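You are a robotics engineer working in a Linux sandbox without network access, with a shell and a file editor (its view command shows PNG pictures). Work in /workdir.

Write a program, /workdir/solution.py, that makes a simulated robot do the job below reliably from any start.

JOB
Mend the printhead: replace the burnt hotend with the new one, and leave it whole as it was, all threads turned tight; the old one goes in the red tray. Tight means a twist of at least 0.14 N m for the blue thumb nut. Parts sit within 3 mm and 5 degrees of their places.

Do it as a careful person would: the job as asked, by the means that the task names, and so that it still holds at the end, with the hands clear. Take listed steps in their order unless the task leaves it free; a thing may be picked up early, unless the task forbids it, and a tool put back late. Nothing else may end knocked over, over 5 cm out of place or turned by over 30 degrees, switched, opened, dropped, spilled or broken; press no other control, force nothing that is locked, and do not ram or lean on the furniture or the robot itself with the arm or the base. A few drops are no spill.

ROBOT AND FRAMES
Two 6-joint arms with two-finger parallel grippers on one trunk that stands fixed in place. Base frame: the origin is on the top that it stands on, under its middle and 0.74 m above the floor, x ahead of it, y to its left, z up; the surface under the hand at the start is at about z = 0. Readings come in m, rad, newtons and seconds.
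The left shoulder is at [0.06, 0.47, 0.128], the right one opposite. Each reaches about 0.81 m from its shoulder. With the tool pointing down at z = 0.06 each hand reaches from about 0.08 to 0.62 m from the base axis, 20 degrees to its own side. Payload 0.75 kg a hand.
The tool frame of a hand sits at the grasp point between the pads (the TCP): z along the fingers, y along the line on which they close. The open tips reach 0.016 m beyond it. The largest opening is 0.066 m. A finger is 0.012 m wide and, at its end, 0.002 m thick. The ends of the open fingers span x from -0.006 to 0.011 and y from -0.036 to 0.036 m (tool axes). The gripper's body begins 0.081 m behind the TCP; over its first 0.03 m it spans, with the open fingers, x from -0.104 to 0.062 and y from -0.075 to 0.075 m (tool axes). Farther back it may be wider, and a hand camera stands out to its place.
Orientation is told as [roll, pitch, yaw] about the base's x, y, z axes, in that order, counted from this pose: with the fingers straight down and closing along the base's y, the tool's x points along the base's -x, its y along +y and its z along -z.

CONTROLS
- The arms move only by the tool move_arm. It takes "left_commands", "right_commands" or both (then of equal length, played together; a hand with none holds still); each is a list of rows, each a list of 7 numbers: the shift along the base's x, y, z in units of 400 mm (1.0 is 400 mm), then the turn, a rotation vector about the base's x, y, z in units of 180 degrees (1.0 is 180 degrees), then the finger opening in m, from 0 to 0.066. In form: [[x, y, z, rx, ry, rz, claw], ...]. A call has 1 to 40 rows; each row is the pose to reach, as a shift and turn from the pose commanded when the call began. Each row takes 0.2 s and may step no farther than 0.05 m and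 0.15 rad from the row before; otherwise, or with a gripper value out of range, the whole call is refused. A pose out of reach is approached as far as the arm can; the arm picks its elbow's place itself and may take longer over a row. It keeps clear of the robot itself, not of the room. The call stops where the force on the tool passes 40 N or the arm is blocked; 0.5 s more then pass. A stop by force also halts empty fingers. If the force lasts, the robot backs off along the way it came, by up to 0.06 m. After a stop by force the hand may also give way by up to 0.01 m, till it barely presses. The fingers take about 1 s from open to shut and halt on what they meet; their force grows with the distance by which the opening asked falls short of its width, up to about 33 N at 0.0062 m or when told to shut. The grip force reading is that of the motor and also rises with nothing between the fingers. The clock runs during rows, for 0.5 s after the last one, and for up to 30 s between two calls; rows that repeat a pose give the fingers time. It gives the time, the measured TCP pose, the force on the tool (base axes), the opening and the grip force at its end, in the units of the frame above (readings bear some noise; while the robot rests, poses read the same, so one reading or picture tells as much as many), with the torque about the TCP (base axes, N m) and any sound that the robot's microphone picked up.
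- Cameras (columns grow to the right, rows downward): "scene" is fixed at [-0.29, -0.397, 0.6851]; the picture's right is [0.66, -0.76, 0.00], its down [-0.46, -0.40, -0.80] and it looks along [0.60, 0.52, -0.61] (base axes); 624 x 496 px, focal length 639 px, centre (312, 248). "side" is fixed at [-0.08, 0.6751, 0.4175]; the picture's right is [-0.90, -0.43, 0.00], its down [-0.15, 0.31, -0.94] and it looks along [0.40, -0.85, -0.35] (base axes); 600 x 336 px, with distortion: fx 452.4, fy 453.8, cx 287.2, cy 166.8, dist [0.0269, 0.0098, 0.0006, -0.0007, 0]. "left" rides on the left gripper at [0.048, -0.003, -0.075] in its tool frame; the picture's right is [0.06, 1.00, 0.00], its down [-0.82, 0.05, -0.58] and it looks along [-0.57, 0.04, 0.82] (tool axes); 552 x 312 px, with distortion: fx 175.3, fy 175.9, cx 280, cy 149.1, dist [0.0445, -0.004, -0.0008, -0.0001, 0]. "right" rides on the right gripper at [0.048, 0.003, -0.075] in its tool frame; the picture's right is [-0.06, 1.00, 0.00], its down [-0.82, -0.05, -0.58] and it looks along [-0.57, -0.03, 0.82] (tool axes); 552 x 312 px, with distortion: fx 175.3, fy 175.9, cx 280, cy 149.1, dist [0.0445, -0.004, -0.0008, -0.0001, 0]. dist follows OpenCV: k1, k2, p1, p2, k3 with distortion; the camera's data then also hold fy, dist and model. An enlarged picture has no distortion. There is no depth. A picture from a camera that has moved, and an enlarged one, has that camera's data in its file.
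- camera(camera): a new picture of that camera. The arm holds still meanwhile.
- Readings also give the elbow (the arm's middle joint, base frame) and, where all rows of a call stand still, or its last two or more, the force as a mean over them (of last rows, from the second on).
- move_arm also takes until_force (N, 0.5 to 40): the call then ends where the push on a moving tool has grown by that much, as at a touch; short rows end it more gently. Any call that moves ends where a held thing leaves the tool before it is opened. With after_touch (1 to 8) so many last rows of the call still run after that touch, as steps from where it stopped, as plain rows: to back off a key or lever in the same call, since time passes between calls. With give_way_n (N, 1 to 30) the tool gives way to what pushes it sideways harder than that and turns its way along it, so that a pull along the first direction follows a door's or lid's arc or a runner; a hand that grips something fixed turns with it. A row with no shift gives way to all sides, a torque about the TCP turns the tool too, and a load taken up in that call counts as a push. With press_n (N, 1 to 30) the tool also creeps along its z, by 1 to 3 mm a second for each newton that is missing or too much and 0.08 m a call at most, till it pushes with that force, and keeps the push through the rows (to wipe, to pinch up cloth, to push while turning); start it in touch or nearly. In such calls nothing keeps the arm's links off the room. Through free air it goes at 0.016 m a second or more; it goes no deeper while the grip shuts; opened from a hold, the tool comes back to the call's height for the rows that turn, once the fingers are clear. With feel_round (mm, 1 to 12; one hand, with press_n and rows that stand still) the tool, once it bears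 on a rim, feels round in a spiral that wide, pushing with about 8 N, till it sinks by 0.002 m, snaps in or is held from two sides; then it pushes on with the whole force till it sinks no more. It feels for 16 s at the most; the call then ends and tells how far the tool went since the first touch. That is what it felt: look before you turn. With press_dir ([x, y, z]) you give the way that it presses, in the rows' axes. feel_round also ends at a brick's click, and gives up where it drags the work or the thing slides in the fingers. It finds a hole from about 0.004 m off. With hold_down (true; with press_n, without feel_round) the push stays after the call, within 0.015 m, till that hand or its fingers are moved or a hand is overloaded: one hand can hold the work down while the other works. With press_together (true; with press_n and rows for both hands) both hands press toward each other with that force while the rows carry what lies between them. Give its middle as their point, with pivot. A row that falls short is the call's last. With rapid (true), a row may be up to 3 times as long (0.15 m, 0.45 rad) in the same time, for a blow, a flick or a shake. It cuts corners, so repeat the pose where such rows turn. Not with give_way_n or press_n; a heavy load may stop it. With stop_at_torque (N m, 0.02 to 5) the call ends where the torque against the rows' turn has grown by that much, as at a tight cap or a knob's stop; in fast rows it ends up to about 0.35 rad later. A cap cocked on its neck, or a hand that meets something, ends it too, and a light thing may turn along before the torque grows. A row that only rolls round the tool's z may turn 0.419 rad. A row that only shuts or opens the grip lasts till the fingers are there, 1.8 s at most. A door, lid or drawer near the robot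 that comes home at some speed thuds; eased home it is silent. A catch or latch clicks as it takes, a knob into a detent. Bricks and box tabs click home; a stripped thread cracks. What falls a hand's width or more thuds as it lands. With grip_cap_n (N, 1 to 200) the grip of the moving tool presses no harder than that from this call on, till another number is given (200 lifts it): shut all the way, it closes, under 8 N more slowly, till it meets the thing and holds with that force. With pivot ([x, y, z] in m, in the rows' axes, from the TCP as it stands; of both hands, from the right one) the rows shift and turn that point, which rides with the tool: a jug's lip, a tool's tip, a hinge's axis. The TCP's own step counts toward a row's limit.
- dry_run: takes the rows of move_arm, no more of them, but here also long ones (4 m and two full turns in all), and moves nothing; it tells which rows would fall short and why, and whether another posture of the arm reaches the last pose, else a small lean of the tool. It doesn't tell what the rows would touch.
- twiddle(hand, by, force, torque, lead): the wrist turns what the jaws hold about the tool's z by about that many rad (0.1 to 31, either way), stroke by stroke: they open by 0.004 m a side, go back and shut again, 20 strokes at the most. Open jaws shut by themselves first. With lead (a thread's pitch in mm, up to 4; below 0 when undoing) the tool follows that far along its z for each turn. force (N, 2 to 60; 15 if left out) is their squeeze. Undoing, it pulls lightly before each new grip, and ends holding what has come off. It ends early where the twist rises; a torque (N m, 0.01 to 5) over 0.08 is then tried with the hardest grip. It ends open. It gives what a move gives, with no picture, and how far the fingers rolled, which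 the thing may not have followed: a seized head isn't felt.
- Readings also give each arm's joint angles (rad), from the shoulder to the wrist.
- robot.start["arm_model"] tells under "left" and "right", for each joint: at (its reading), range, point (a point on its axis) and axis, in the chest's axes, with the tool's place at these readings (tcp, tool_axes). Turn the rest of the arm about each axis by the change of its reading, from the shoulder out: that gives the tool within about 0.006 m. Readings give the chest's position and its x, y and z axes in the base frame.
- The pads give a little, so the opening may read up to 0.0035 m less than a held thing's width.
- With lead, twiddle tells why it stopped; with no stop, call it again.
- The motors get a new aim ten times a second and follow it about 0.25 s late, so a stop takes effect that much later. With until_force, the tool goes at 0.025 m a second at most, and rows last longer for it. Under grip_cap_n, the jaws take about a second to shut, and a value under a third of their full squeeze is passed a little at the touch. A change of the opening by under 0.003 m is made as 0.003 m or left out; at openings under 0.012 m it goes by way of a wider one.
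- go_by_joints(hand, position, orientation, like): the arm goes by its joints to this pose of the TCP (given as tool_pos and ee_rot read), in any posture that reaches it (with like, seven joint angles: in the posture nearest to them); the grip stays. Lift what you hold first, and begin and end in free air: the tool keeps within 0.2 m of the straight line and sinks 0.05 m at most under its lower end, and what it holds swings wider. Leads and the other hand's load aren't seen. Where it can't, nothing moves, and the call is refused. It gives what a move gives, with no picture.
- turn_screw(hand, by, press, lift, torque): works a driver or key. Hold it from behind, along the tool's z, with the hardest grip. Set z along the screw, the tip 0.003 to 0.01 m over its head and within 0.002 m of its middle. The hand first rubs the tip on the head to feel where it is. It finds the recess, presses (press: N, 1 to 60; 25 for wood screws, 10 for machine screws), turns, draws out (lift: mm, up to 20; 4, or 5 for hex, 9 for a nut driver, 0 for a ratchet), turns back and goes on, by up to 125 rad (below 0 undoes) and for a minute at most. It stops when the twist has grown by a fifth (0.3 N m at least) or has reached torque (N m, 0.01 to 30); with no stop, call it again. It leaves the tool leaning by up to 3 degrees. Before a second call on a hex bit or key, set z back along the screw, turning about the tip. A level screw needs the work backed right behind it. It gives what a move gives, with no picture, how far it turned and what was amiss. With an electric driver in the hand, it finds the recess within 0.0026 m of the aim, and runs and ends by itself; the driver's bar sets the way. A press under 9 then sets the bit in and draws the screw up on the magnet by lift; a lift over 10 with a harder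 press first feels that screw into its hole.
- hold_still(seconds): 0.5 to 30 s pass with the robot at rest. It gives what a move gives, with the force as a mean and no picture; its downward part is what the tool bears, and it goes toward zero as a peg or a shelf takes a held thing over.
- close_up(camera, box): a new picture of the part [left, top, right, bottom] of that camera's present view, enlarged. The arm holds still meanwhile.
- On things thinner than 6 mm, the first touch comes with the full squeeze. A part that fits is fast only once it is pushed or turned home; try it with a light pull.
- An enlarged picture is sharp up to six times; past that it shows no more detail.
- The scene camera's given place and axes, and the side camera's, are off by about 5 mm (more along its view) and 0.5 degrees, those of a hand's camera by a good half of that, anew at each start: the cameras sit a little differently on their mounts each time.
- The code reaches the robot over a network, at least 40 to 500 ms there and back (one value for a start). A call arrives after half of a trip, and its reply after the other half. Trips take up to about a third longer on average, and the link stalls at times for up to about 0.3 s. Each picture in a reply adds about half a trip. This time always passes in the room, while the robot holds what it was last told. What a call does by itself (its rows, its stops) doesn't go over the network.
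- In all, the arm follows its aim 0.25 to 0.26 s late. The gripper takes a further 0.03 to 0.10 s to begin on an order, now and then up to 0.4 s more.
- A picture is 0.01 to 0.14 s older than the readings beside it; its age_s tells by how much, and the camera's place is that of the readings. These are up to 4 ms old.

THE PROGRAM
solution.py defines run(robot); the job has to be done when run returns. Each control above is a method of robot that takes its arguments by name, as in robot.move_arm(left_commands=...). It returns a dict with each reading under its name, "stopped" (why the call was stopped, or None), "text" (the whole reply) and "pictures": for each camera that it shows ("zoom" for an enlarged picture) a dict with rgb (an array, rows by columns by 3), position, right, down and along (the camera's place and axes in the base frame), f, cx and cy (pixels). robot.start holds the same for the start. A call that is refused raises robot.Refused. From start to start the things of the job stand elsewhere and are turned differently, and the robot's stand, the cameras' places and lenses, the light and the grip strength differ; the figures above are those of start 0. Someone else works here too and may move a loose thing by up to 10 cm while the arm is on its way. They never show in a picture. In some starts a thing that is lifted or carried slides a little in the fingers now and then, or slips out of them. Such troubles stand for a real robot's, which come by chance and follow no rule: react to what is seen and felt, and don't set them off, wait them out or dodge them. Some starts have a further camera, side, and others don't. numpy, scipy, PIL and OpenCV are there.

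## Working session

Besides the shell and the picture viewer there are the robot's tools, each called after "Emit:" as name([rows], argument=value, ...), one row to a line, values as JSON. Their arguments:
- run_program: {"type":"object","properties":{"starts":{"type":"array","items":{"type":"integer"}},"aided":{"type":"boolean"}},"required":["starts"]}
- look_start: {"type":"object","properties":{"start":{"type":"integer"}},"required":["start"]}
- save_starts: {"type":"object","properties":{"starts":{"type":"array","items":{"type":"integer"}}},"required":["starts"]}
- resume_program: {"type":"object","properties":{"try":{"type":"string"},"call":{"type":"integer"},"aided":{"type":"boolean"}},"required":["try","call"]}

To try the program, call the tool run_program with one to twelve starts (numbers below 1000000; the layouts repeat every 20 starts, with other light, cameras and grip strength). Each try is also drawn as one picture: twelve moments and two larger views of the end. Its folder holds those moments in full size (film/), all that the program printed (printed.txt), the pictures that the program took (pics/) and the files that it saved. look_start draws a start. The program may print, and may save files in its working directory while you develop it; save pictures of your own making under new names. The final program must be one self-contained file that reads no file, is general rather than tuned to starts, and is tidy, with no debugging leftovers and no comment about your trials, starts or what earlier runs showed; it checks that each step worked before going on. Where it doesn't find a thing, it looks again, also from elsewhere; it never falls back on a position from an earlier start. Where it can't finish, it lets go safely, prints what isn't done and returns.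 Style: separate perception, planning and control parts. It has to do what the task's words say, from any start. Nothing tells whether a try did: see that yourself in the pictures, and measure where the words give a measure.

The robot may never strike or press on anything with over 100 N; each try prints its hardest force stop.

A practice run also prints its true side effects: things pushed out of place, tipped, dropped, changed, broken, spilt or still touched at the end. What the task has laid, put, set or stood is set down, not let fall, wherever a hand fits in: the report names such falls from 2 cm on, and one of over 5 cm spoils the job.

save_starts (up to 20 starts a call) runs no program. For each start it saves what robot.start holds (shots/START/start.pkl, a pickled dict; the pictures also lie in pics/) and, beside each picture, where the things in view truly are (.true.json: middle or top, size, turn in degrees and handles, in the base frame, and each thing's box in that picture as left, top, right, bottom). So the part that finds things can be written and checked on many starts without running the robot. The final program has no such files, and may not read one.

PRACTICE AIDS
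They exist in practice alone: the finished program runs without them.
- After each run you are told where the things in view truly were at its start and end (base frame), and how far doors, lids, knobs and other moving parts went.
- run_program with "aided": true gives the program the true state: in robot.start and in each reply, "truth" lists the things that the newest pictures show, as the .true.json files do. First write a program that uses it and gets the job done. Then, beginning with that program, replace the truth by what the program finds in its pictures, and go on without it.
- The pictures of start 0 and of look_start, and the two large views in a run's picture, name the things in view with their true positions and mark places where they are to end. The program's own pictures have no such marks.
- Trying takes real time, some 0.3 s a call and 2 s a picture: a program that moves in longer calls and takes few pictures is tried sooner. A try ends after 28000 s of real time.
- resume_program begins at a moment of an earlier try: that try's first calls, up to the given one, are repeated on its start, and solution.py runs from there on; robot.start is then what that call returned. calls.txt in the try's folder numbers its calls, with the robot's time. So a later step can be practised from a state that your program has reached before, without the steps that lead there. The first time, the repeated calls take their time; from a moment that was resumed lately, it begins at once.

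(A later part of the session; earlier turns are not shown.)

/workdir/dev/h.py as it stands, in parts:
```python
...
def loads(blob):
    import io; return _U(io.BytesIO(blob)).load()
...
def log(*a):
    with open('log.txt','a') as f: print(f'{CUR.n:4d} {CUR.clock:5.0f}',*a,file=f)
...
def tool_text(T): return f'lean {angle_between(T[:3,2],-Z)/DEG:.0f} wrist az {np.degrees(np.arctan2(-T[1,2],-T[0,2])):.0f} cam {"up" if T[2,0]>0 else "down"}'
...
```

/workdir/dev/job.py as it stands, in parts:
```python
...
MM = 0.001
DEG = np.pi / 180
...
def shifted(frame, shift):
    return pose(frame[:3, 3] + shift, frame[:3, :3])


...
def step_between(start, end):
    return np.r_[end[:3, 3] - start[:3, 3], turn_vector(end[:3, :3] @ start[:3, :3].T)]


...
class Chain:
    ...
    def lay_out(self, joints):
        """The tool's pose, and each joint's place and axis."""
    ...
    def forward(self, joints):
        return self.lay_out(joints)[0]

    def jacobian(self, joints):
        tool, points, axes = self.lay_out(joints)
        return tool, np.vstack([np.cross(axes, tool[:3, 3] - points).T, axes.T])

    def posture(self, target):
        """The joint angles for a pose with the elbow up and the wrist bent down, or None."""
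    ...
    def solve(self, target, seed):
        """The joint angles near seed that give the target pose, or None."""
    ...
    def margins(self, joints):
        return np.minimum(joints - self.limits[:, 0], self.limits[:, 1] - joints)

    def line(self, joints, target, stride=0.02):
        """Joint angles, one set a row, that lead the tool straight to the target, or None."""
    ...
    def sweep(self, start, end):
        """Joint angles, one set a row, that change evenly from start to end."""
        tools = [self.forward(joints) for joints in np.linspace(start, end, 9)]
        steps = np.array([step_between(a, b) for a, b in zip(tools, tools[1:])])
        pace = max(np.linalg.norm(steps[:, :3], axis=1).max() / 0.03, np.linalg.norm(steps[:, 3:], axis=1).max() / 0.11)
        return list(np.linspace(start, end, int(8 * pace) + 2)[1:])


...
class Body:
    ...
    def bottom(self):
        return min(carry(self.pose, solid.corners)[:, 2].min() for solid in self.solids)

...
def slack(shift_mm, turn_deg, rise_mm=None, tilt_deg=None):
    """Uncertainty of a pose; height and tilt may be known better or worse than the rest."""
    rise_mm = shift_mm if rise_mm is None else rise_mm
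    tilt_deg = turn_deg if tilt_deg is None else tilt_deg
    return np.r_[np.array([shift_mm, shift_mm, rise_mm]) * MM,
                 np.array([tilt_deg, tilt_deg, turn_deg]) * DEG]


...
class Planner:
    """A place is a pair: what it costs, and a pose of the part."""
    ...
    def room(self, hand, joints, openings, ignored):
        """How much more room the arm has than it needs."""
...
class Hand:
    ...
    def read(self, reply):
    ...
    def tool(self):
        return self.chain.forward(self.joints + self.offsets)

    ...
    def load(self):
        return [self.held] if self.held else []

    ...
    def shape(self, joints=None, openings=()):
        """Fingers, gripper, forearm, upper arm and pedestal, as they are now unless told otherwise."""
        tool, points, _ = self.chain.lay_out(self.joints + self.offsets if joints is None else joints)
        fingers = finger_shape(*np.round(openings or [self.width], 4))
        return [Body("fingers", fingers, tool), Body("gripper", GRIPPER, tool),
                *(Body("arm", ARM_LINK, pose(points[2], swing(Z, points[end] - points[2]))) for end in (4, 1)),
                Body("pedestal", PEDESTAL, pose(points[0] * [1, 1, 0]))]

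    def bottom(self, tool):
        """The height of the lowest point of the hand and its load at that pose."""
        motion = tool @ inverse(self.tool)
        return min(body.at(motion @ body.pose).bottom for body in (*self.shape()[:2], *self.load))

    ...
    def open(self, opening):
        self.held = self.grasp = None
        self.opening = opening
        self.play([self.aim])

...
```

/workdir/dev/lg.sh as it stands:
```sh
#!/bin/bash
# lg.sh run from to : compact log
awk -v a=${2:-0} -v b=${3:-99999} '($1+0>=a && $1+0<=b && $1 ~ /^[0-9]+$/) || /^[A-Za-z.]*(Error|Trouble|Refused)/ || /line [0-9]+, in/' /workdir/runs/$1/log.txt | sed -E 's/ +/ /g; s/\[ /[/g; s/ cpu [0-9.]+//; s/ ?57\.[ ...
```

```bash
cd /workdir; awk '/DROP thumb/{f=1} f' runs/035_start135/log.txt | cut -c1-220 | head -30; echo; awk '/DROP new/{f=1} f' runs/035_start123/log.txt | cut -c1-220 | head -30
```

```text
 679  1060 DROP thumb nut [  7.8 -35.5 151.5] z[53.3  1.7 20.8]
 681  1064 TROUBLE injected drop
 682  1065 TROUBLE there is no free way for the arm
 682  1065 TROUBLE there is no free way for the arm
 682  1065 TROUBLE there is no free way for the arm
 682  1065 TROUBLE there is no free way for the arm
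 682  1065 TROUBLE there is no free way for the arm
 682  1065 TROUBLE there is no free way for the arm
 682  1065 TROUBLE there is no free way for the arm
 682  1065 TROUBLE there is no free way for the arm
 682  1065 TROUBLE there is no free way for the arm
 682  1065 TROUBLE there is no free way for the arm
 682  1065 TROUBLE there is no free way for the arm
 682  1065 TROUBLE there is no free way for the arm
 682  1065 TROUBLE there is no free way for the arm
 682  1065 TROUBLE there is no free way for the arm
 682  1065 TROUBLE there is no free way for the arm
 682  1065 TROUBLE there is no free way for the arm
 682  1065 TROUBLE there is no free way for the arm
 682  1065 TROUBLE there is no free way for the arm
 682  1065 TROUBLE there is no free way for the arm
 682  1065 TROUBLE there is no free way for the arm
 682  1065 TROUBLE there is no free way for the arm
 682  1065 TROUBLE there is no free way for the arm
 682  1065 TROUBLE there is no free way for the arm
 682  1065 TROUBLE there is no free way for the arm

 324   599 DROP new hotend [-55.9 181.4 130.6] z[49.5 28.9 -0.5]
 326   603 TROUBLE injected drop
 330   609 <recover>  cpu 0.4
 336   609 <find_seated> new hotend False cpu 0.1
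 337   609 <find> new hotend scene False [176.9 144.7 145.7] [49.1 29.5 -0.6] cpu 3.7
 338   609 <find> new hotend scene False [176.9 144.7 145.7] [49.1 29.5 -0.6] cpu 2.3
 340   628 look l bench (123, 141) corr 1.2 w66.0 cpu 0.6
 341   628 <find> new hotend left False [176.9 144.7 145.7] [49.1 29.5 -0.6] cpu 0.2
 343   633 look l bench (153, 185) corr 0.7 w66.0 cpu 0.6
 344   633 <find> new hotend left False [176.9 144.7 145.7] [49.1 29.5 -0.6] cpu 0.9
 346   639 look l bench (118, 138) corr 5.5 w66.0 cpu 0.5
 348   639 <find> new hotend left True [-28.3 289.1  10.9] [42. 39.  0.] cpu 2.9
 349   649 == build_in new hotend
 349   649 TROUBLE neither hand can move the new hotend
 351   649 <recover>  cpu 0.4
 357   649 == build_in new hotend
 357   649 TROUBLE neither hand can move the new hotend
 359   649 <recover>  cpu 0.4
 365   649 == build_in new hotend
 365   649 TROUBLE neither hand can move the new hotend
 367   649 <recover>  cpu 0.4
 373   649 == build_in new hotend
 373   649 TROUBLE neither hand can move the new hotend
 375   649 <recover>  cpu 0.4
 381   649 == build_in new hotend
 381   649 TROUBLE neither hand can move the new hotend
 383   649 <recover>  cpu 0.4
 389   649 == build_in new hotend
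 389   649 TROUBLE neither hand can move the new hotend
 391   649 <recover>  cpu 0.4
```

View /workdir/runs/035_start121/film.png

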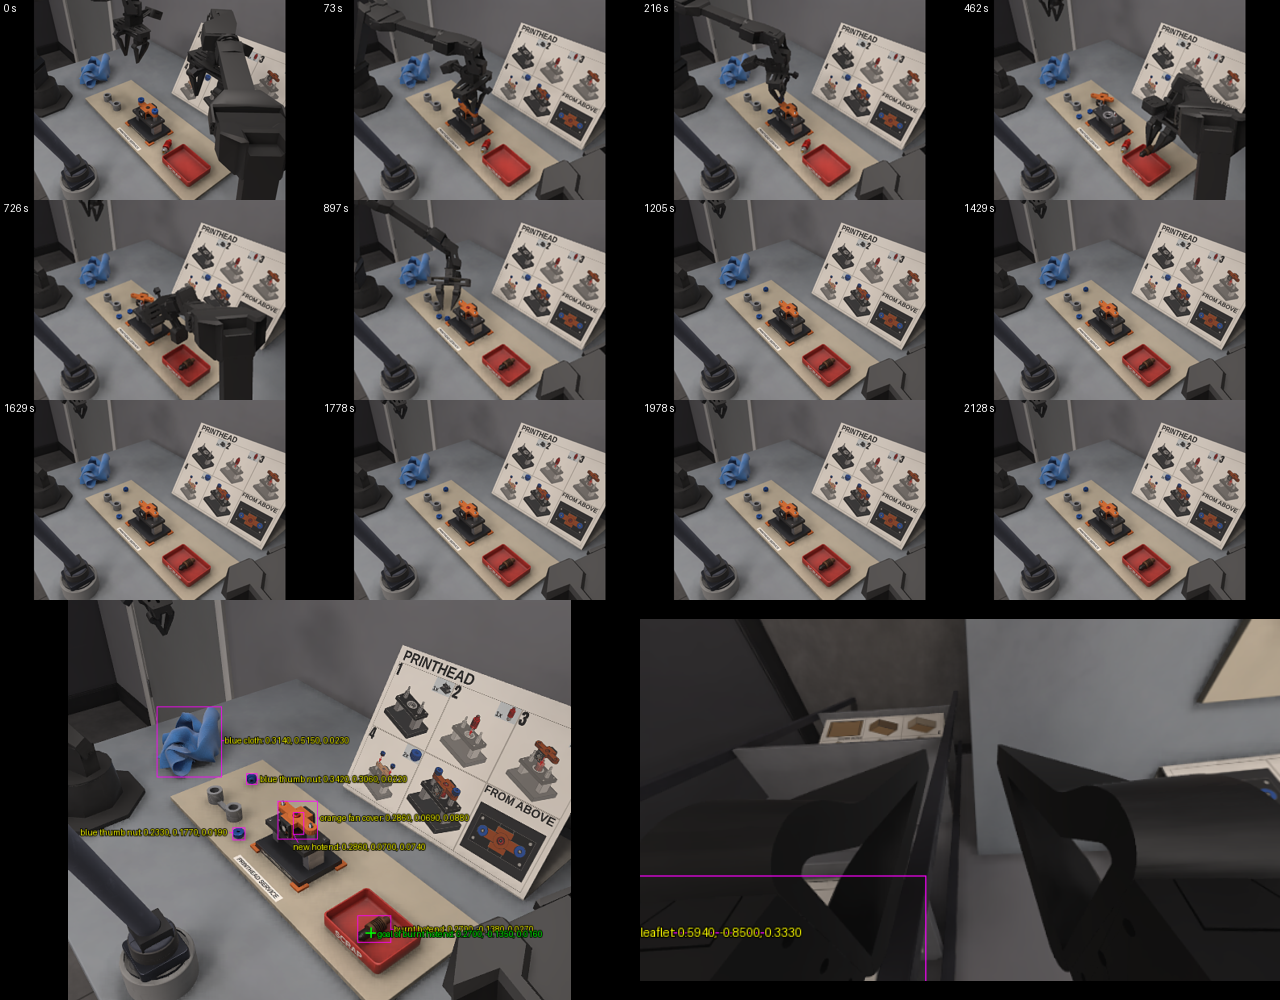

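```bash
cd /workdir; dev/lg.sh 035_start121 545 720; python3 - <<'E'
import pickle,numpy as np
np.set_printoptions(precision=3,suppress=True,linewidth=170)
L=pickle.load(open('runs/035_start121/log.pkl','rb'))
for n,name,k,r in L:
    if n in range(561,580) or n in range(638,650) or n in (699,700,701,716,717):
        if name in('camera','close_up'): continue
        c=k.get('left_commands')
        print(n,name,len(c) if c else '',np.array(c[-1]) if c else k,'|',np.array(r['left_tool_pos']),np.array(r['left_wrist_force']),r['left_width'],np.array(r['left_joint angles']),r['stopped'] and r['stopped'][:40],[ (a,b) for a,b in r.items() if 'reach' in a])
E
```

```text
 545 834 DROP nut [-2.2 79. 151.5] z[43.5 4.1 37.1]
 547 839 TROUBLE injected drop
 551 848 <recover>
 557 848 <find_seated> nut False
 560 848 <find> nut scene True [246.7 152.9 18.6] [-0. -0. -]
 560 848 == screw_on nut
 560 848 <reach> left nut lean 40 wrist az 45 cam up open 28
 564 897 l (195/240) corr 2.3 | nut [(117/122)/(49/56)] at [-35.7 80.4 8.6] z[-0.5 -1.3 -] T[-35 81 9] y-96 t163 tool [-19. 0.9 42.3] w28.1
 570 903 l (198/264) corr 1.0 | nut [(131/134)/(47/56)] at [-35.9 80.4 8.7] z[-1. -1.9 -] T[-35 81 9] y-96 t163 tool [-0.5 1.8 18. ] w27.4
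 574 909 TROUBLE the arm stopped: stopped in row 2 (left hand): the force on the tool passed its limit at 40 N (the readings are from after the stop); the commanded pose is now the measured 
 579 919 <recover>
 585 919 == screw_on nut
 585 919 <reach> left nut lean 42 wrist az 45 cam up open 28
 589 959 l (174/195) corr 0.3 | nut [(125/125)/(49/57)] at [-35.7 80.8 8.7] z[-1.1 -3.1 -] T[-35 80 9] y-96 t163 tool [-15.9 -5.3 27. ] w28.1
 596 966 l (177/243) corr 0.5 | nut [(126/131)/(53/58)] at [-35.8 80.7 8.9] z[-2. -3.9 -] T[-35 80 9] y-96 t163 tool [-1.3 0.6 16.5] w27.8
 601 973 TROUBLE the arm stopped: stopped in row 2 (left hand): the force on the tool passed its limit at 40 N (the readings are from after the stop); the commanded pose is now the measured 
 606 983 <recover>
 612 983 == screw_on nut
 612 983 <reach> left nut lean 47 wrist az 130 cam up open 34
 617 1026 l (206/352) corr 8.5 | nut [(91/99)/(51/58)] at [-35.2 81. 8.6] z[-1.5 -4.5 -] T[-36 81 9] y-96 t163 tool [-19.2 -15.7 39.9] w34.0
 624 1033 l (221/248) corr 1.6 | nut [(125/134)/(34/37)] at [-35.5 80.7 9. ] z[-0.9 -5.8 -57. ] T[-36 81 9] y-96 t163 tool [2.5 1.6 15.3] w33.8
 637 1047 l (211/251) corr 2.1 | nut [(101/108)/(37/40)] at [-39.1 76.4 30.4] z[5.6 -9.4 -56.2] T[-39 77 29] y-99 t163 tool [2.6 -0.3 14.1] w19.8
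 642 1064 TROUBLE the does not as expected
 642 1064 l (13/119) corr 0.0 | nut [(6/60)/(0/0)] at [65.4 201. 60. ] z[1.1 57.3 0.5] T[93 223 71] y-174 t88 tool [2.6 -0.3 14.1] w19.8
 647 1074 l (16/40) corr 18.4 | nut [(38/59)/(0/0)] at [58.4 185.4 3.9] z[-15.4 4.5 -55. ] T[94 225 26] y-173 t89 tool [6.5 0.9 0.8] w19.8
 647 1074 TROUBLE the nut slid in the fingers
 651 1085 l (2/37) corr 2.1 | nut [(14/21)/(0/0)] at [57.7 186.5 133.8] z[-15.6 5.1 -54.9] T[85 230 156] y-172 t88 tool [5.8 0.9 0.4] w19.8
 653 1085 <recover>
 659 1093 == screw_on nut
 659 1093 TROUBLE neither hand can move the nut
 663 1126 l (3/33) corr 0.3 | nut [(15/21)/(0/0)] at [56.9 186. 134.4] z[-15.1 4.6 -55.1] T[85 230 159] y-172 t88 tool [7.7 2.3 2.4] w19.8
 665 1126 <recover>
 671 1134 == screw_on nut
 675 1168 TROUBLE the does not as expected
 675 1168 l (19/162) corr 0.0 | nut [(11/99)/(0/0)] at [17.7 204.9 63.4] z[-15.4 4.9 -55. ] T[58 230 84] y161 t94 tool [7.7 2.3 2.4] w19.6
 680 1177 l (33/94) corr 16.4 | nut [(44/57)/(0/0)] at [14.5 191.5 22.2] z[-2.6 14.4 -55.4] T[59 227 35] y161 t95 tool [7.1 1.6 0.9] w19.6
 684 1186 l (20/67) corr 4.2 | nut [(50/67)/(0/0)] at [19.8 203.6 3.9] z[0.9 -0.9 -] T[58 240 19] y169 t109 tool [6.9 -0.3 3.8] w19.6
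 689 1196 l (7/127) corr 3.4 | nut [(63/89)/(0/34)] at [18.9 204.7 3.2] z[1. -1. -] T[56 237 10] y149 t90 tool [35.6 0.8 29.5] w33.6
 694 1203 <gone> nut
 695 1203 <find_seated> nut False
 698 1203 <find> nut scene True [339.7 310.5 18.6] [0. -0.]
 698 1203 <reach> left nut lean 0 wrist az -90 cam down open 34
 702 1216 TROUBLE the does not as expected
 702 1216 l (2/77) corr 0.0 | nut [(8/128)/(47/64)] at [59.2 240.7 7.3] z[-0.1 -0.1] T[56 237 10] y149 t90 tool [5.9 -0.6 56.7] w33.6
 703 1216 <find> nut left False [339.7 310.5 18.6] [0. -0.]
 703 1216 TROUBLE the nut is not where it was expected
 706 1222 <recover>
 712 1222 <find_seated> nut False
 715 1222 <find> nut scene True [342.6 315.4 18.6] [0. 0. -]
 715 1222 == screw_on nut
 715 1222 <reach> left nut lean 45 wrist az -180 cam up open 34
 716 1270 TROUBLE the arm stopped: out of reach
 720 1279 <recover>
561 move_arm 34 [-0.249 -0.987 -0.476 -0.09   0.213  0.231  0.028] | [0.259 0.161 0.066] [ 0.7 -0.1  2.2] 0.0281 [0.648 0.243 0.    1.995 0.759 1.166 0.997] None []
565 move_arm 4 [-0.002 -0.005 -0.037  0.005  0.002 -0.006  0.028] | [0.259 0.16  0.052] [0.3 1.  2. ] 0.0281 [0.653 0.288 0.    1.984 0.757 1.161 0.977] None []
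566 move_arm 2 [-0.001 -0.005  0.01  -0.001 -0.003 -0.002  0.028] | [0.258 0.159 0.052] [-2.7  2.2 -1.2] 0.0281 [0.656 0.29  0.    1.984 0.756 1.161 0.981] None []
567 move_arm 5 [-0.007  0.002 -0.061  0.001  0.001 -0.001  0.028] | [0.258 0.159 0.035] [ 1.   3.8 10.2] 0.0274 [0.656 0.328 0.    1.997 0.771 1.122 0.93 ] None []
571 move_arm 2 [-0.    -0.002 -0.016  0.004  0.003 -0.     0.028] | [0.259 0.159 0.034] [-4.1 11.7 20.3] 0.0269 [0.653 0.332 0.    1.995 0.782 1.126 0.916] None []
572 move_arm 2 [-0.004  0.002 -0.014  0.004  0.003 -0.     0.028] | [0.259 0.158 0.034] [-2.5 13.1 26.1] 0.0267 [0.653 0.335 0.    1.991 0.78  1.133 0.92 ] None []
573 move_arm 2 [-0.011  0.007 -0.018  0.004  0.004  0.     0.028] | [0.259 0.158 0.034] [-0.2 12.4 33.1] 0.0265 [0.651 0.337 0.    1.993 0.784 1.131 0.92 ] None []
574 move_arm 2 [-0.001 -0.001 -0.012  0.003  0.    -0.003  0.028] | [0.258 0.159 0.034] [-0.2  3.5  4. ] 0.0276 [0.649 0.339 0.    1.993 0.787 1.134 0.915] stopped in row 2 (left hand): the force  []
575 move_arm 36 [ 0.274  0.993  0.525  0.086 -0.206 -0.227  0.028] | [0.371 0.552 0.243] [-1.  -0.1 -1. ] 0.0281 [-0.246 -0.096  0.     1.632 -0.019  1.648 -0.258] None []
576 go_by_joints  {'hand': 'left', 'position': [0.3679907591864623, 0.5559714458901666, 0.24405643716736738], 'orientation': [0.031985179397719374, 0.028575176390049695, -4.3824735292036926e-05], 'like': [-0.2476736900690852, -0.11820713748058723, 0.0, 1.6530728853328491, -0.03830856197223124, 1.6271854598939206, -0.25083314146596924]} | [0.37  0.555 0.237] [5.2 0.9 3.1] 0.0281 [-0.246 -0.096  0.     1.655 -0.035  1.63  -0.257] None []
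577 go_by_joints  {'hand': 'right', 'position': [0.3637819482631337, -0.5587802346112225, 0.25490259017169525], 'orientation': [-0.05820095574468646, 0.00028263139639550516, 0.07847813704776416], 'like': [-0.24985123777481374, -0.1520730077995029, 0.0, 1.6535283467707278, -0.055538062193247036, 1.6223728868967187, -0.3323871625182498]} | [0.37  0.555 0.237] [4.5 1.1 2.2] 0.0281 [-0.246 -0.098  0.     1.655 -0.035  1.63  -0.257] None []
638 move_arm 40 [ 0.089  0.054  0.43   0.427 -0.235 -0.763  0.   ] | [0.276 0.172 0.228] [-2.8  5.4 -2.2] 0.0198 [ 1.103 -0.037  0.     1.649 -0.298  1.457  0.733] None []
639 move_arm 27 [ 0.252  0.278 -0.339  0.057 -0.325  0.573  0.   ] | [0.379 0.281 0.095] [ 0.5 -0.1  1.5] 0.0198 [ 0.888  0.581  0.     1.545 -0.733  1.845  2.697] None []
643 move_arm 6 [ 0.002  0.004 -0.051 -0.002  0.001  0.001  0.   ] | [0.38  0.281 0.075] [0.  0.1 2.4] 0.0198 [ 0.887  0.618  0.     1.555 -0.723  1.806  2.731] None []
644 move_arm 5 [ 0.002  0.004 -0.06  -0.002  0.003 -0.001  0.   ] | [0.381 0.283 0.051] [-0.8 -1.3  2. ] 0.0198 [ 0.88   0.654  0.     1.574 -0.712  1.749  2.758] None []
648 move_arm 18 [-0.027  0.008  0.351 -0.001 -0.016  0.018  0.   ] | [0.371 0.288 0.179] [-0.2 -0.4 -2.2] 0.0198 [ 0.88   0.449  0.     1.47  -0.764  2.03   2.594] None []
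699 move_arm 15 [ 0.094 -0.621 -0.423 -0.162 -0.066  0.187  0.034] | [0.365 0.37  0.097] [0.5 0.1 2.8] 0.0336 [ 0.4   -0.209  0.     2.302 -0.204  0.73   1.03 ] None []
716 move_arm 38 [-0.109 -0.723 -0.511 -0.475 -0.038  0.831  0.034] | [0.295 0.325 0.089] [1.6 0.8 1.8] 0.0336 [ 0.773 -0.504  0.     2.786 -1.346  0.316 -1.641] None [('left hand out of reach, approached as far as the arm can', "row 37 (row 37: the arm would meet the robot's body; short by 0.004 m and 0.017 rad)")]
717 move_arm 37 [ 0.096  0.726  0.439  0.502  0.039 -0.82   0.034] | [0.335 0.613 0.257] [-2.  -3.  -3.4] 0.0336 [-0.349 -0.375  0.     1.901 -0.209  1.3   -0.525] None []
```

```bash
cd /workdir; for d in runs/035_*; do echo $d $(stat -c %y $d/cp_*.pkl | sort | head -1 | cut -c12-19) $(stat -c %y $d/log.txt | cut -c12-19); done; grep -h -B3 "left the tool\|slipped out" runs/03[0-5]_*/log.txt | cut -c1-200 | head -60; cat dev/replay.py
```

```text
runs/035_start120 13:08:20 13:41:14
runs/035_start121 13:08:50 15:09:19
runs/035_start122 13:08:58 13:46:07
runs/035_start123 13:08:18 14:34:59
runs/035_start131 13:09:14 13:57:46
runs/035_start132 13:08:47 14:01:20
runs/035_start133 13:08:52 14:43:28
runs/035_start135 13:08:18 14:13:48
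runs/035_start137 13:09:07 13:46:36
runs/035_start139 13:08:27 14:18:38
 441   673 look l bench (394, 437) corr 1.5 | new hotend [(114, 114), (66, 66)] at [ 19.1 104.1  11.1] z[57.3  0.1 -0. ] T[ 18 104  11] y90 t90 tool [17.4  0.5 49. ] w34.6 cpu 1.1
 445   677 look l bench (205, 217) corr 0.9 | new hotend [(113, 114), (54, 54)] at [ 18.9 104.2  11.1] z[57.3  0.2 -0. ] T[ 18 104  11] y90 t90 tool [-3.5 -0.3 18.7] w34.6 cpu 0.5
 453   684 look l bench (259, 302) corr 0.9 | new hotend [(58, 58), (50, 50)] at [ 20.  102.1  30.8] z[57.3  0.1  0.2] T[ 19 102  31] y90 t90 tool [-6.2  0.1 16.7] w20.3 cpu 0.6
 454   688 TROUBLE the arm stopped: stopped in row 6 (left hand): the held thing left the tool; the commanded pose is now the measured one
--
 203   274 look l bench (276, 282) corr 0.5 | thumb nut [(80, 91), (25, 25)] at [ -0.3  38.4 102.8] z[-0.1 -0.3 57.3] T[  0  38 103] y107 t3 tool [ 2.8 -0.  13.2] w19.6 cpu 0.4
 207   276 look l bench (294, 300) corr 0.4 | thumb nut [(85, 94), (25, 26)] at [ -1.   39.9 104.7] z[-0.1 -0.4 57.3] T[ -1  39 105] y108 t2 tool [ 3. -0. 13.] w19.6 cpu 0.4
 211   278 look l bench (355, 364) corr 0.1 | thumb nut [(84, 89), (13, 14)] at [ -2.   41.6 124.2] z[ 0.  -1.4 57.3] T[ -2  41 124] y108 t2 tool [ 2.9  0.  13.1] w19.6 cpu 0.7
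 212   294 TROUBLE the arm stopped: stopped in row 35 (left hand): the held thing left the tool; the commanded pose is now the measured one
--
 336   604 look r bench (321, 351) corr 1.4 | burnt hotend [(110, 101), (61, 79)] at [-67.6 -22.   12.2] z[56.4  2.2  9.8] T[-68 -22  14] y-84 t74 tool [17.5 -0.2 50.3] w36.4 cpu 0.6
 343   612 look r bench (204, 313) corr 0.9 | burnt hotend [(118, 111), (56, 47)] at [-67.6 -22.2  13.4] z[55.4  2.9 14.3] T[-68 -22  14] y-84 t74 tool [10.4  0.7 15.8] w36.4 cpu 0.5
 350   620 look r bench (267, 367) corr 0.8 | burnt hotend [(111, 92), (78, 50)] at [-68.1 -22.9  26.5] z[55.4  2.5 14.2] T[-69 -22  27] y-84 t75 tool [13.8 -0.3 11.3] w20.5 cpu 0.8
 351   625 TROUBLE the arm stopped: stopped in row 6 (right hand): the held thing left the tool; the commanded pose is now the measured one
--
 450   829 look l bench (0, 0) corr 0.9 | new hotend [(120, 121), (51, 51)] at [-202.2  137.4   -1.2] z[-54.5 -17.8  -1.2] T[-202  137   -1] y-72 t90 tool [12.7 -0.3 11.6] w36.0 cpu 0.5
 456   836 look l bench (0, 0) corr 0.9 | new hotend [(79, 80), (30, 31)] at [-203.5  139.8   16.9] z[-54.4 -17.9  -0.7] T[-203  140   18] y-72 t90 tool [13.1  0.   5.9] w20.5 cpu 1.0
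 461   851 look l bench (95, 126) corr 2.0 | new hotend [(81, 81), (0, 0)] at [-139.1  181.2   51.9] z[ 0.9 57.3  1.2] T[-138  181   51] y-167 t88 tool [13.   0.1  6.2] w20.5 cpu 1.1
 462   855 TROUBLE the arm stopped: stopped in row 5 (left hand): the held thing left the tool; the commanded pose is now the measured one
"""replay.py [-o] looks/NNNN.pkl ... : re-run logged looks with the present code"""
import h; from h import *
class Fake:
    def __init__(s,start,pics):
        s.start=start; s.Refused=Exception
        s.q=[{k:{**v,'rgb':cv2.imdecode(v['rgb'],cv2.IMREAD_COLOR)} for k,v in p.items()} for p in pics]
    def camera(s,**k): return {'pictures':s.q.pop(0)}
    close_up=camera
def load(path):
    blob,pics,truth=pickle.load(open(path,'rb')); start=pickle.load(open(os.path.dirname(path)+'/../start.pkl','rb'))
    t=Tap(Fake(start,pics)); t.lasttruth=truth; t.note({'truth':truth})
    b,hands,cam,hand,part,leeway=h.loads(zlib.decompress(blob)); h.renew(b)
    e=Eyes(t,hands); e.bench,e.scene_camera=b,cam
    return e,hand,part,leeway
def replay(path,out=None):
    e,hand,part,leeway=load(path); b=e.bench; before=hand.tool; bad=''; t0=time.process_time()
    try: h._look(e,hand,part,leeway)
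    except Trouble as x: bad=str(x)
    f=h.LAST[0]
    msg=f"{path.split('runs/')[-1].replace('/looks','')[:-4]} {f.support([b.board,b.stand],f.views[0])} corr {np.linalg.norm((hand.tool-before)[:3,3])/MM:.1f}"
    if part: msg+=f' | {part.name} {[f.support([part],v) for v in f.views]} {rel(b,part.pose)} {true_rel(part.name,(part.position-b.stand.position)/MM)}'
    if out: sheet(f,out)
    return ' '.join(msg.split()).replace('[ ','[')+f' {time.process_time()-t0:.1f}s '+bad,f
if __name__=='__main__':
    a=sys.argv[1:]; o='-o' in a
    for p in a:
        if p!='-o': print(replay(p,f'/workdir/view/r{os.path.basename(p)[:4]}.jpg' if o else None)[0],flush=True)
```

```bash
cd /workdir; export OMP_NUM_THREADS=1 OPENBLAS_NUM_THREADS=1; cat > dev/t50.py <<'E'
"""collects (joints, offsets after the look) of every look"""
import sys,glob; sys.path.insert(0,'/workdir/dev')
from h import *
import h
class D: 
    def __getattr__(s,n): raise AttributeError(n)
h.CUR=D()
out={}
for d in sorted(glob.glob('/workdir/runs/03[245]_*')):
    seq={'left':[],'right':[]}; prev=None
    for f in sorted(glob.glob(d+'/looks/*.pkl')):
        bench,hands,cam,hand,part,leeway=loads(zlib.decompress(pickle.load(open(f,'rb'))[0]))
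        for x in hands:
            s=seq[x.side]
            if x.seen_at is not None and (not s or not np.array_equal(s[-1][2],x.offsets)): s.append((int(f[-8:-4]),x.seen_at.copy(),x.offsets.copy(),x.chain))
    out[d]=seq
pickle.dump(out,open('/workdir/dev/offs.pkl','wb'))
np.set_printoptions(precision=2)
for n,j,o,c in out['/workdir/runs/035_start121']['left'][-32:]: print(n,j,(o*1000).round().astype(int))
E
time python3 dev/t50.py
```

```text
222 [1.01 0.28 1.55 0.09 1.2  2.53] [  8 -18  23  14 -27  19]
226 [ 0.77  0.33  1.61 -0.06  1.39 -0.28] [  5 -20  32  16 -30  19]
238 [ 0.77  0.26  1.45 -0.06  1.63 -0.28] [  4 -21  30  16 -23  18]
243 [ 0.77  0.32  1.6  -0.06  1.39 -0.27] [  5 -20  30  17 -28  18]
247 [ 0.77  0.38  1.67 -0.06  1.27 -0.27] [  5 -18  29  18 -28  17]
252 [ 0.77  0.39  1.67 -0.06  1.25 -0.27] [  5 -17  28  18 -26  17]
261 [ 0.77  0.34  1.63 -0.06  1.36 -0.28] [  6 -17  26  16 -23  19]
491 [ 0.75  0.3   1.69 -0.03  1.27 -0.29] [  7 -17  27  15 -25  20]
497 [ 0.75  0.34  1.75 -0.04  1.14 -0.29] [  6 -16  27  18 -26  16]
501 [ 0.75  0.33  1.73 -0.04  1.19 -0.29] [  4 -17  27  19 -25  14]
505 [1.03 0.31 1.43 0.03 1.35 2.58] [  8 -19  27  13 -31  22]
509 [1.03 0.33 1.47 0.04 1.29 2.59] [  9 -19  27  12 -30  22]
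513 [1.03 0.34 1.49 0.04 1.26 2.58] [  9 -18  26  14 -29  20]
517 [1.03 0.34 1.51 0.04 1.24 2.58] [  9 -18  26  13 -28  20]
522 [1.03 0.36 1.53 0.04 1.2  2.58] [  9 -17  25  13 -28  20]
531 [1.03 0.33 1.47 0.03 1.3  2.59] [  8 -19  26  15 -29  20]
536 [ 0.93  0.15  1.9  -0.01  1.11 -1.2 ] [  8 -16  23  18 -26  22]
542 [ 0.93  0.21  1.97 -0.01  0.97 -1.2 ] [ 12 -15  21  14 -24  27]
564 [ 0.93  0.19  1.95 -0.01  1.03 -1.2 ] [ 10 -16  19  15 -21  22]
570 [0.65 0.24 2.   0.76 1.17 1.  ] [  4 -15  33  32 -31  -8]
589 [0.66 0.33 2.   0.77 1.12 0.93] [  5 -17  31  29 -32  -4]
596 [0.67 0.29 1.99 0.76 1.18 0.99] [  5 -17  31  28 -32  -1]
617 [0.64 0.33 2.02 0.82 1.11 0.88] [  4 -17  31  30 -30  -5]
624 [ 1.18 -0.1   2.53 -1.82  0.22 -1.02] [ 32  -8   9  83   5 -38]
637 [ 1.14  0.03  2.58 -2.44  0.33 -0.39] [ 31 -12   7 102 -12 -60]
642 [ 1.17 -0.04  2.56 -2.26  0.29 -0.61] [  34  -15   -1  178  -12 -138]
651 [ 0.88  0.65  1.57 -0.71  1.75  2.76] [ 23  50 -52 240  19 -30]
663 [ 0.88  0.45  1.47 -0.76  2.03  2.59] [ 23  50 -53 233  28 -34]
675 [ 0.88  0.44  1.46 -0.77  2.03  2.59] [ 23  49 -52 235  26 -32]
684 [ 1.03  0.33  2.04 -0.86  1.38  2.59] [  96  210 -193  187  276  262]
689 [ 0.91  0.22  2.11 -0.73  1.16  2.37] [ 102  230 -214  200  299  277]
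702 [ 0.91  0.15  2.1  -0.73  1.24  2.33] [ 103  230 -222  200  318  268]
real	0m30.982s
user	0m21.849s
sys	0m4.218s
```

```bash
cd /workdir; export OMP_NUM_THREADS=1 OPENBLAS_NUM_THREADS=1; cat > dev/t51.py <<'E'
import sys; sys.path.insert(0,'/workdir/dev')
from h import *
out=pickle.load(open('/workdir/dev/offs.pkl','rb'))
W=1/slack(2,0.5)
def mk(ridge,first_only,width=None):
    def f(hist,j,c):
        A=np.eye(6)/ridge**2; b=np.zeros(6)
        for k,(n,jj,o,J) in enumerate(hist):
            if first_only and k and np.linalg.norm((jj-hist[k-1][1])[:5])<0.3: continue
            w=1 if width is None else 1/(1+(np.linalg.norm((jj-j)[:5])/width)**2)
            A=A+w*J.T@J; b=b+w*J.T@J@o
        return np.linalg.solve(A,b)
    return f
def kal(q,ridge=0.03):
    def f(hist,j,c):
        A=np.eye(6)/ridge**2; b=np.zeros(6); S=np.zeros((6,6)); s=np.zeros(6)
        for n,jj,o,J in hist: S=q*S+J.T@J; s=q*s+J.T@J@o
        return np.linalg.solve(A+S,s)
    return f
def lastridge(ridge):
    def f(hist,j,c):
        n,jj,o,J=hist[-1]; return np.linalg.solve(np.eye(6)/ridge**2+J.T@J,J.T@J@o)
    return f
P={'last':lambda h,j,c:h[-1][2],'first':lambda h,j,c:h[0][2],'mean':mk(.03,False),'mean1':mk(.03,True),'near':mk(.03,False,.3),'near1':mk(.03,True,.3),
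 'median':lambda h,j,c:np.median([x[2] for x in h],axis=0),'nearest':lambda h,j,c:min(h,key=lambda x:np.linalg.norm((x[1]-j)[:5]))[2],'lr.03':lastridge(.03),'kal.9':kal(.9)}
E={k:[] for k in P}; ID=[]; raw=[]
for d,seq in out.items():
    for side,s in seq.items():
        if '121' in d: s=[x for x in s if x[0]<645]
        hist=[]
        for n,j,o,c in s:
            true=c.forward(j+o); e=step_between(c.forward(j),true); raw.append((np.linalg.norm(e[:3])/MM,np.linalg.norm(e[3:])/DEG))
            if hist and np.linalg.norm((j-hist[-1][1])[:5])>0.3:
                ID.append((d[-12:],side,n))
                for k,f in P.items():
                    e=step_between(c.forward(j+f(hist,j,c)),true); E[k].append((np.linalg.norm(e[:3])/MM,np.linalg.norm(e[3:])/DEG))
            hist.append((n,j,o,c.jacobian(j+o)[1]*W[:,None]))
np.set_printoptions(precision=2)
print(len(ID),'raw',np.percentile(raw,[50,90,99,100],axis=0).T)
for k,e in E.items(): print(f'{k:8s}',*np.percentile(e,[50,90,99,100],axis=0).T)
e=np.array(E['median'])
for i in np.argsort(-e[:,0])[:8]: print(ID[i],e[i],np.array(E['last'][i]))
E
time python3 dev/t51.py
```

```text
606 raw [[ 7.3  14.31 18.01 22.88]
 [ 3.25  6.43  7.34  7.63]]
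last     [ 2.22  6.68 11.82 15.65] [0.48 1.2  2.61 3.79]
first    [ 1.94  5.53  8.54 12.41] [0.38 0.92 1.63 2.1 ]
mean     [ 1.58  4.73  8.33 10.24] [0.35 0.86 1.51 2.16]
mean1    [1.53 4.31 6.75 8.49] [0.37 0.82 1.39 1.95]
near     [ 1.35  3.7   7.1  13.33] [0.32 0.94 2.44 4.82]
near1    [ 1.4   4.26  7.52 21.05] [0.4  1.13 2.99 4.82]
median   [ 1.71  5.49  9.68 15.39] [0.37 0.97 2.18 3.34]
nearest  [ 1.14  3.62  7.87 11.76] [0.33 0.74 1.59 2.28]
lr.03    [ 2.27  5.96  8.9  14.84] [0.57 1.32 2.24 3.4 ]
kal.9    [1.65 4.37 7.8  9.99] [0.38 0.84 1.54 2.08]
('034_start110', 'right', 303) [15.39  1.94] [1.97 0.31]
('034_start110', 'right', 299) [14.23  1.59] [8.6  0.62]
('035_start120', 'right', 282) [11.48  2.36] [12.86  2.62]
('035_start139', 'left', 129) [11.16  1.75] [12.04  1.84]
('035_start120', 'right', 303) [10.53  1.33] [4.96 1.6 ]
('035_start132', 'right', 289) [10.48  2.19] [11.85  2.42]
('034_start105', 'right', 302) [9.68 3.34] [9.47 3.45]
('032_start114', 'left', 411) [9.56 0.64] [6.58 1.03]
real	0m3.407s
user	0m3.302s
sys	0m0.057s
```

```bash
cd /workdir; export OMP_NUM_THREADS=1 OPENBLAS_NUM_THREADS=1; dev/lg.sh 035_start135 650 682 | head -14; cat > dev/t52.py <<'E'
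import sys,glob; sys.path.insert(0,'/workdir/dev')
from replay import *
np.set_printoptions(precision=2)
def state(run,n):
    f=[f for f in sorted(glob.glob(f'/workdir/runs/{run}/looks/*.pkl')) if int(f[-8:-4])<=n][-1]
    e,hand,part,_=load(f); L=pickle.load(open(f'/workdir/runs/{run}/log.pkl','rb'))
    r=[x for x in L if x[0]<=n and 'left_joint angles' in x[3]][-1][3]
    for x in e.hands: x.read(r)
    return e,Planner(e.bench,e.hands,e.scene_camera[:3,3])
if __name__=='__main__':
    e,p=state('035_start135',682)
    for hand in e.hands:
        hand.held=None
        print(hand.side,hand.joints,hand.tool[:3,3],hand.chain.margins(hand.joints),tool_text(hand.tool))
        if np.linalg.norm(hand.joints-hand.parking)<.3: continue
        target=hand.chain.forward(hand.parking); start=hand.joints+hand.offsets
        for height,vias in itertools.product(CRUISING_HEIGHT+np.array([0,.04]),([],[hand.home])):
            up,over=(shifted(t,Z*max(height-hand.bottom(t),0)) for t in (hand.tool,target))
            rise,above=hand.chain.line(start,up),hand.chain.posture(over)
            print(height,len(vias),rise is None,above is None)
            if rise is None: continue
            across=[j for a,b in zip([rise[-1],*vias],[*vias,above]) for j in hand.chain.sweep(a,b)]
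            print([(round(hand.bottom(hand.chain.forward(j))/MM),round(p.room(hand,j,(hand.width,),[])/MM)) for j in across[::2]])
    e,p=state('035_start121',716); hand=e.hands[0]; hand.offsets=np.zeros(6)
    f,g,fo,up,ped=hand.shape(); print(hand.joints,[[round(gap([a],[b])/MM) for b in (up,ped)] for a in (f,g,fo)],hand.chain.limits.T)
    print(hand.chain.lay_out(hand.joints)[1])
E
python3 dev/t52.py
```

```text
 656 1037 l (249/270) corr 0.9 | nut [(89/93)/(22/22)] at [-0. -38.1 107. ] z[0.2 -0.1] T[0 -38 107] y110 t2 tool [2.9 -0. 13.6] w19.4
 660 1040 l (267/304) corr 0.3 | nut [(82/88)/(24/24)] at [1.6 -40. 103.2] z[-0.4 0.7] T[2 -40 103] y110 t2 tool [2.9 0. 13.7] w19.4
 664 1045 l (249/281) corr 0.3 | nut [(88/92)/(22/23)] at [0.5 -37.7 102.6] z[-0.3 -0.1] T[0 -37 103] y109 t0 tool [2.1 -0. 13.7] w19.5
 664 1045 TROUBLE injected after ease_past
 668 1048 l (254/275) corr 0.3 | nut [(79/90)/(26/26)] at [1.8 -37.6 128.4] z[-0.7 -0.] T[1 -37 129] y109 t0 tool [2. 0.1 13.9] w19.4
 670 1048 <recover>
 676 1052 == screw_on nut
 678 1056 TROUBLE a pose is out of reach
 679 1060 DROP nut [7.8 -35.5 151.5] z[53.3 1.7 20.8]
 681 1064 TROUBLE injected drop
 682 1065 TROUBLE there is no free way for the arm
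 682 1065 TROUBLE there is no free way for the arm
 682 1065 TROUBLE there is no free way for the arm
 682 1065 TROUBLE there is no free way for the arm
left [0.8  0.87 0.8  1.13 2.16 2.72] [0.26 0.04 0.17] [0.53 0.35 0.76 1.93 0.04 0.34] lean 69 wrist az 4 cam up
0.135 0 False False
[(141, -41), (156, -43), (174, -39), (188, -57), (194, -63), (201, -71), (207, -51), (212, -30), (215, -8), (220, 6), (224, 8), (229, 8), (234, 8)]
0.135 1 False False
[(142, -23), (158, 3), (175, 8), (182, 8), (188, 8), (194, 8), (200, 8), (208, 8), (216, 8), (225, 8), (234, 8), (234, 8), (235, 8), (235, 8), (235, 8), (235, 8), (235, 8), (235, 8), (234, 8)]
0.17500000000000002 0 False False
[(180, -22), (191, -15), (206, -28), (218, -47), (222, -47), (225, -49), (227, -32), (228, -15), (229, -2), (229, 8), (230, 8), (232, 8), (234, 8)]
0.17500000000000002 1 False False
[(180, -12), (192, 8), (204, 8), (210, 8), (211, 8), (213, 8), (216, 8), (219, 8), (222, 8), (226, 8), (231, 8), (234, 8), (235, 8), (235, 8), (235, 8), (235, 8), (235, 8), (235, 8), (234, 8), (234, 8)]
right [-0.25 -0.17  1.68 -0.01  1.59 -0.3 ] [ 0.36 -0.55  0.25] [1.58 1.39 1.42 3.05 0.61 2.76] lean 1 wrist az -150 cam down
[ 0.77 -0.5   2.79 -1.35  0.32 -1.64] [[30, 30], [30, 10], [-54, 30]] [[-3.05 -1.82  0.03 -3.05 -1.83 -3.05]
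 [ 1.33  1.22  3.11  3.05  2.2   3.05]]
[[ 0.06  0.47  0.08]
 [ 0.06  0.47  0.13]
 [-0.01  0.54  0.42]
 [ 0.1   0.43  0.29]
 [ 0.16  0.38  0.22]
 [ 0.23  0.35  0.15]]
```

```bash
cd /workdir; python3 - <<'E'
import pickle,glob,numpy as np
for kind in ('open','shut'):
    F=[]
    for f in sorted(glob.glob('runs/03[245]_*/log.pkl')):
        for n,name,k,r in pickle.load(open(f,'rb')):
            for s in('left','right'):
                c=k.get(s+'_commands')
                if c and len(c)==2 and (c[0][6]>0)==(kind=='open'): F.append((np.linalg.norm(r[s+'_wrist_force']),f[5:17],n))
    F.sort(reverse=True); print(kind,len(F),np.percentile([x[0] for x in F],[50,90,99]).round(1)); print([(round(a),b,c) for a,b,c in F[:22]])
E
```

```text
open 1901 [ 3.5  7.4 10.4]
[(38, '035_start121', 600), (35, '035_start121', 573), (35, '035_start135', 443), (32, '035_start135', 442), (31, '035_start121', 599), (29, '035_start121', 572), (29, '035_start135', 441), (27, '035_start135', 440), (26, '035_start121', 598), (25, '035_start135', 439), (24, '035_start121', 571), (21, '035_start135', 438), (18, '035_start121', 597), (18, '035_start121', 625), (15, '035_start135', 437), (12, '035_start121', 631), (11, '032_start114', 40), (11, '032_start115', 322), (10, '035_start121', 632), (10, '035_start123', 165), (10, '034_start104', 163), (10, '034_start104', 681)]
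shut 775 [ 3.5  8.4 12.8]
[(20, '034_start117', 358), (18, '034_start117', 360), (17, '034_start117', 357), (15, '034_start117', 356), (14, '034_start107', 192), (14, '032_start115', 184), (13, '032_start111', 172), (13, '034_start105', 184), (13, '034_start112', 400), (12, '035_start122', 209), (12, '034_start107', 82), (12, '034_start118', 190), (12, '035_start133', 183), (12, '035_start135', 176), (11, '035_start132', 863), (11, '032_start113', 192), (11, '034_start117', 177), (11, '034_start112', 532), (11, '032_start101', 491), (11, '035_start120', 183), (11, '034_start100', 479), (11, '032_start106', 526)]
```

```bash
cd /workdir; dev/lg.sh 035_start135 395 470; python3 - <<'E'
import pickle,numpy as np
np.set_printoptions(precision=4,suppress=True,linewidth=170)
L=pickle.load(open('runs/035_start135/log.pkl','rb'))
for n,name,k,r in L:
    if n in range(430,448) and name=='move_arm':
        s='left' if 'left_commands' in k else 'right'
        print(n,len(k[s+'_commands']),np.array(r[s+'_tool_pos']),np.array(r[s+'_wrist_force']),r[s+'_width'])
E
ls runs/035_start135/m04[34]*.jpg
```

```text
 396 593 l (340/366) corr 0.3 | new hotend [(70/71)/(54/54)] at [0.1 -0.5 89.8] z[0.3 0.3] T[0 0 89] y25 t1 tool [-5. 0. 15.8] w20.4
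 400 596 l (358/400) corr 0.8 | new hotend [(66/68)/(52/52)] at [0.1 1.3 79.8] z[0.1 0.3] T[0 1 79] y25 t0 tool [-4.9 0.1 15.8] w20.4
 404 599 l (352/408) corr 0.6 | new hotend [(62/67)/(50/51)] at [0.6 0.5 70.3] z[-0.1 0.7] T[1 1 70] y25 t0 tool [-4.7 0.1 15.8] w20.4
 408 602 l (338/395) corr 0.2 | new hotend [(35/38)/(21/21)] at [-0.3 0.1 64.5] z[0.2 0.6] T[0 0 64] y25 t0 tool [-4.6 0.1 15.8] w20.4
 412 605 l (331/389) corr 0.4 | new hotend [(34/38)/(21/21)] at [0.2 -0.4 62.7] z[-0.3 0.5] T[0 0 62] y25 t0 tool [-4.6 0. 15.8] w20.4
 417 609 l (374/419) corr 0.5 | new hotend [(63/66)/(60/61)] at [0.2 -0.3 62.8] z[-0.2 0.3] T[0 0 62] y25 t0 tool [-27.5 -0.7 39.4] w34.4
 423 619 == build_in fan cover
 423 619 <reach> left fan cover lean 12 wrist az -10 cam down open 40
 427 659 l (266/401) corr 3.1 | fan cover [(247/297)/(274/291)] at [-32.8 101.6 24. ] z[19.3 -12.6 -52.5] T[-33 101 24] y66 t156 tool [-2.9 3.7 53.9] w40.4
 435 667 l (164/304) corr 0.8 | fan cover [(161/221)/(217/233)] at [-33. 101.5 24.2] z[19.3 -12.7 -52.4] T[-33 101 24] y66 t157 tool [-14.1 0.9 24.3] w40.4
 448 679 l (173/298) corr 0.7 | fan cover [(117/161)/(229/243)] at [-35.3 99.9 29.8] z[18.8 -10.2 -53.2] T[-35 99 30] y66 t158 tool [-15.5 0.1 21.7] w31.2
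 453 698 l (125/130) corr 3.2 | fan cover [(105/126)/(99/107)] at [62.2 200.6 66.2] z[57.3 -0.6 -2. ] T[62 202 66] y89 t92 tool [-15.7 0. 21.9] w31.4
 458 704 l (104/112) corr 1.0 | fan cover [(129/153)/(126/167)] at [65.5 204.5 33.1] z[57.3 -0.3 -0.1] T[65 205 33] y89 t90 tool [-15.6 0. 22. ] w31.4
 462 708 l (107/112) corr 0.5 | fan cover [(140/166)/(141/150)] at [66.6 205. 27.5] z[57.3 -0.3 -0.2] T[67 206 27] y89 t90 tool [-15.7 0.1 21.8] w31.4
 467 712 l (148/154) corr 0.6 | fan cover [(165/189)/(195/207)] at [66.7 205.5 27.4] z[57.3 -0.9 0. ] T[67 206 27] y89 t90 tool [-40.6 3.4 40.6] w45.3
430 2 [0.2176 0.1639 0.0838] [ 3.1 -5.5 -0.7] 0.0404
431 2 [0.216  0.1652 0.0844] [ 0.8 -1.9  0.4] 0.0404
432 5 [0.2169 0.1648 0.0637] [ 1.6 -0.6  2. ] 0.0404
436 2 [0.2167 0.1646 0.0611] [-1.2  3.9  7.3] 0.04
437 2 [0.2168 0.1647 0.0607] [-2.5  7.9 11.9] 0.0398
438 2 [0.2167 0.1645 0.0607] [-5.4 12.5 16.6] 0.0394
439 2 [0.2166 0.1643 0.0607] [-7.7 15.3 18. ] 0.0392
440 2 [0.2168 0.1641 0.0607] [-6.3 17.3 19.9] 0.0389
441 2 [0.217  0.1642 0.0606] [-4.4 16.1 23.2] 0.0389
442 2 [0.2169 0.164  0.0605] [-5.8 19.  25.6] 0.0387
443 2 [0.217  0.1639 0.0605] [-7.  21.  26.7] 0.0387
444 1 [0.2156 0.1602 0.0605] [-4.8 12.9 24.9] 0.0312
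445 5 [0.2152 0.1609 0.0658] [-1.2  5.4 -4.1] 0.0312
runs/035_start135/m0435.jpg
runs/035_start135/m0448.jpg
```

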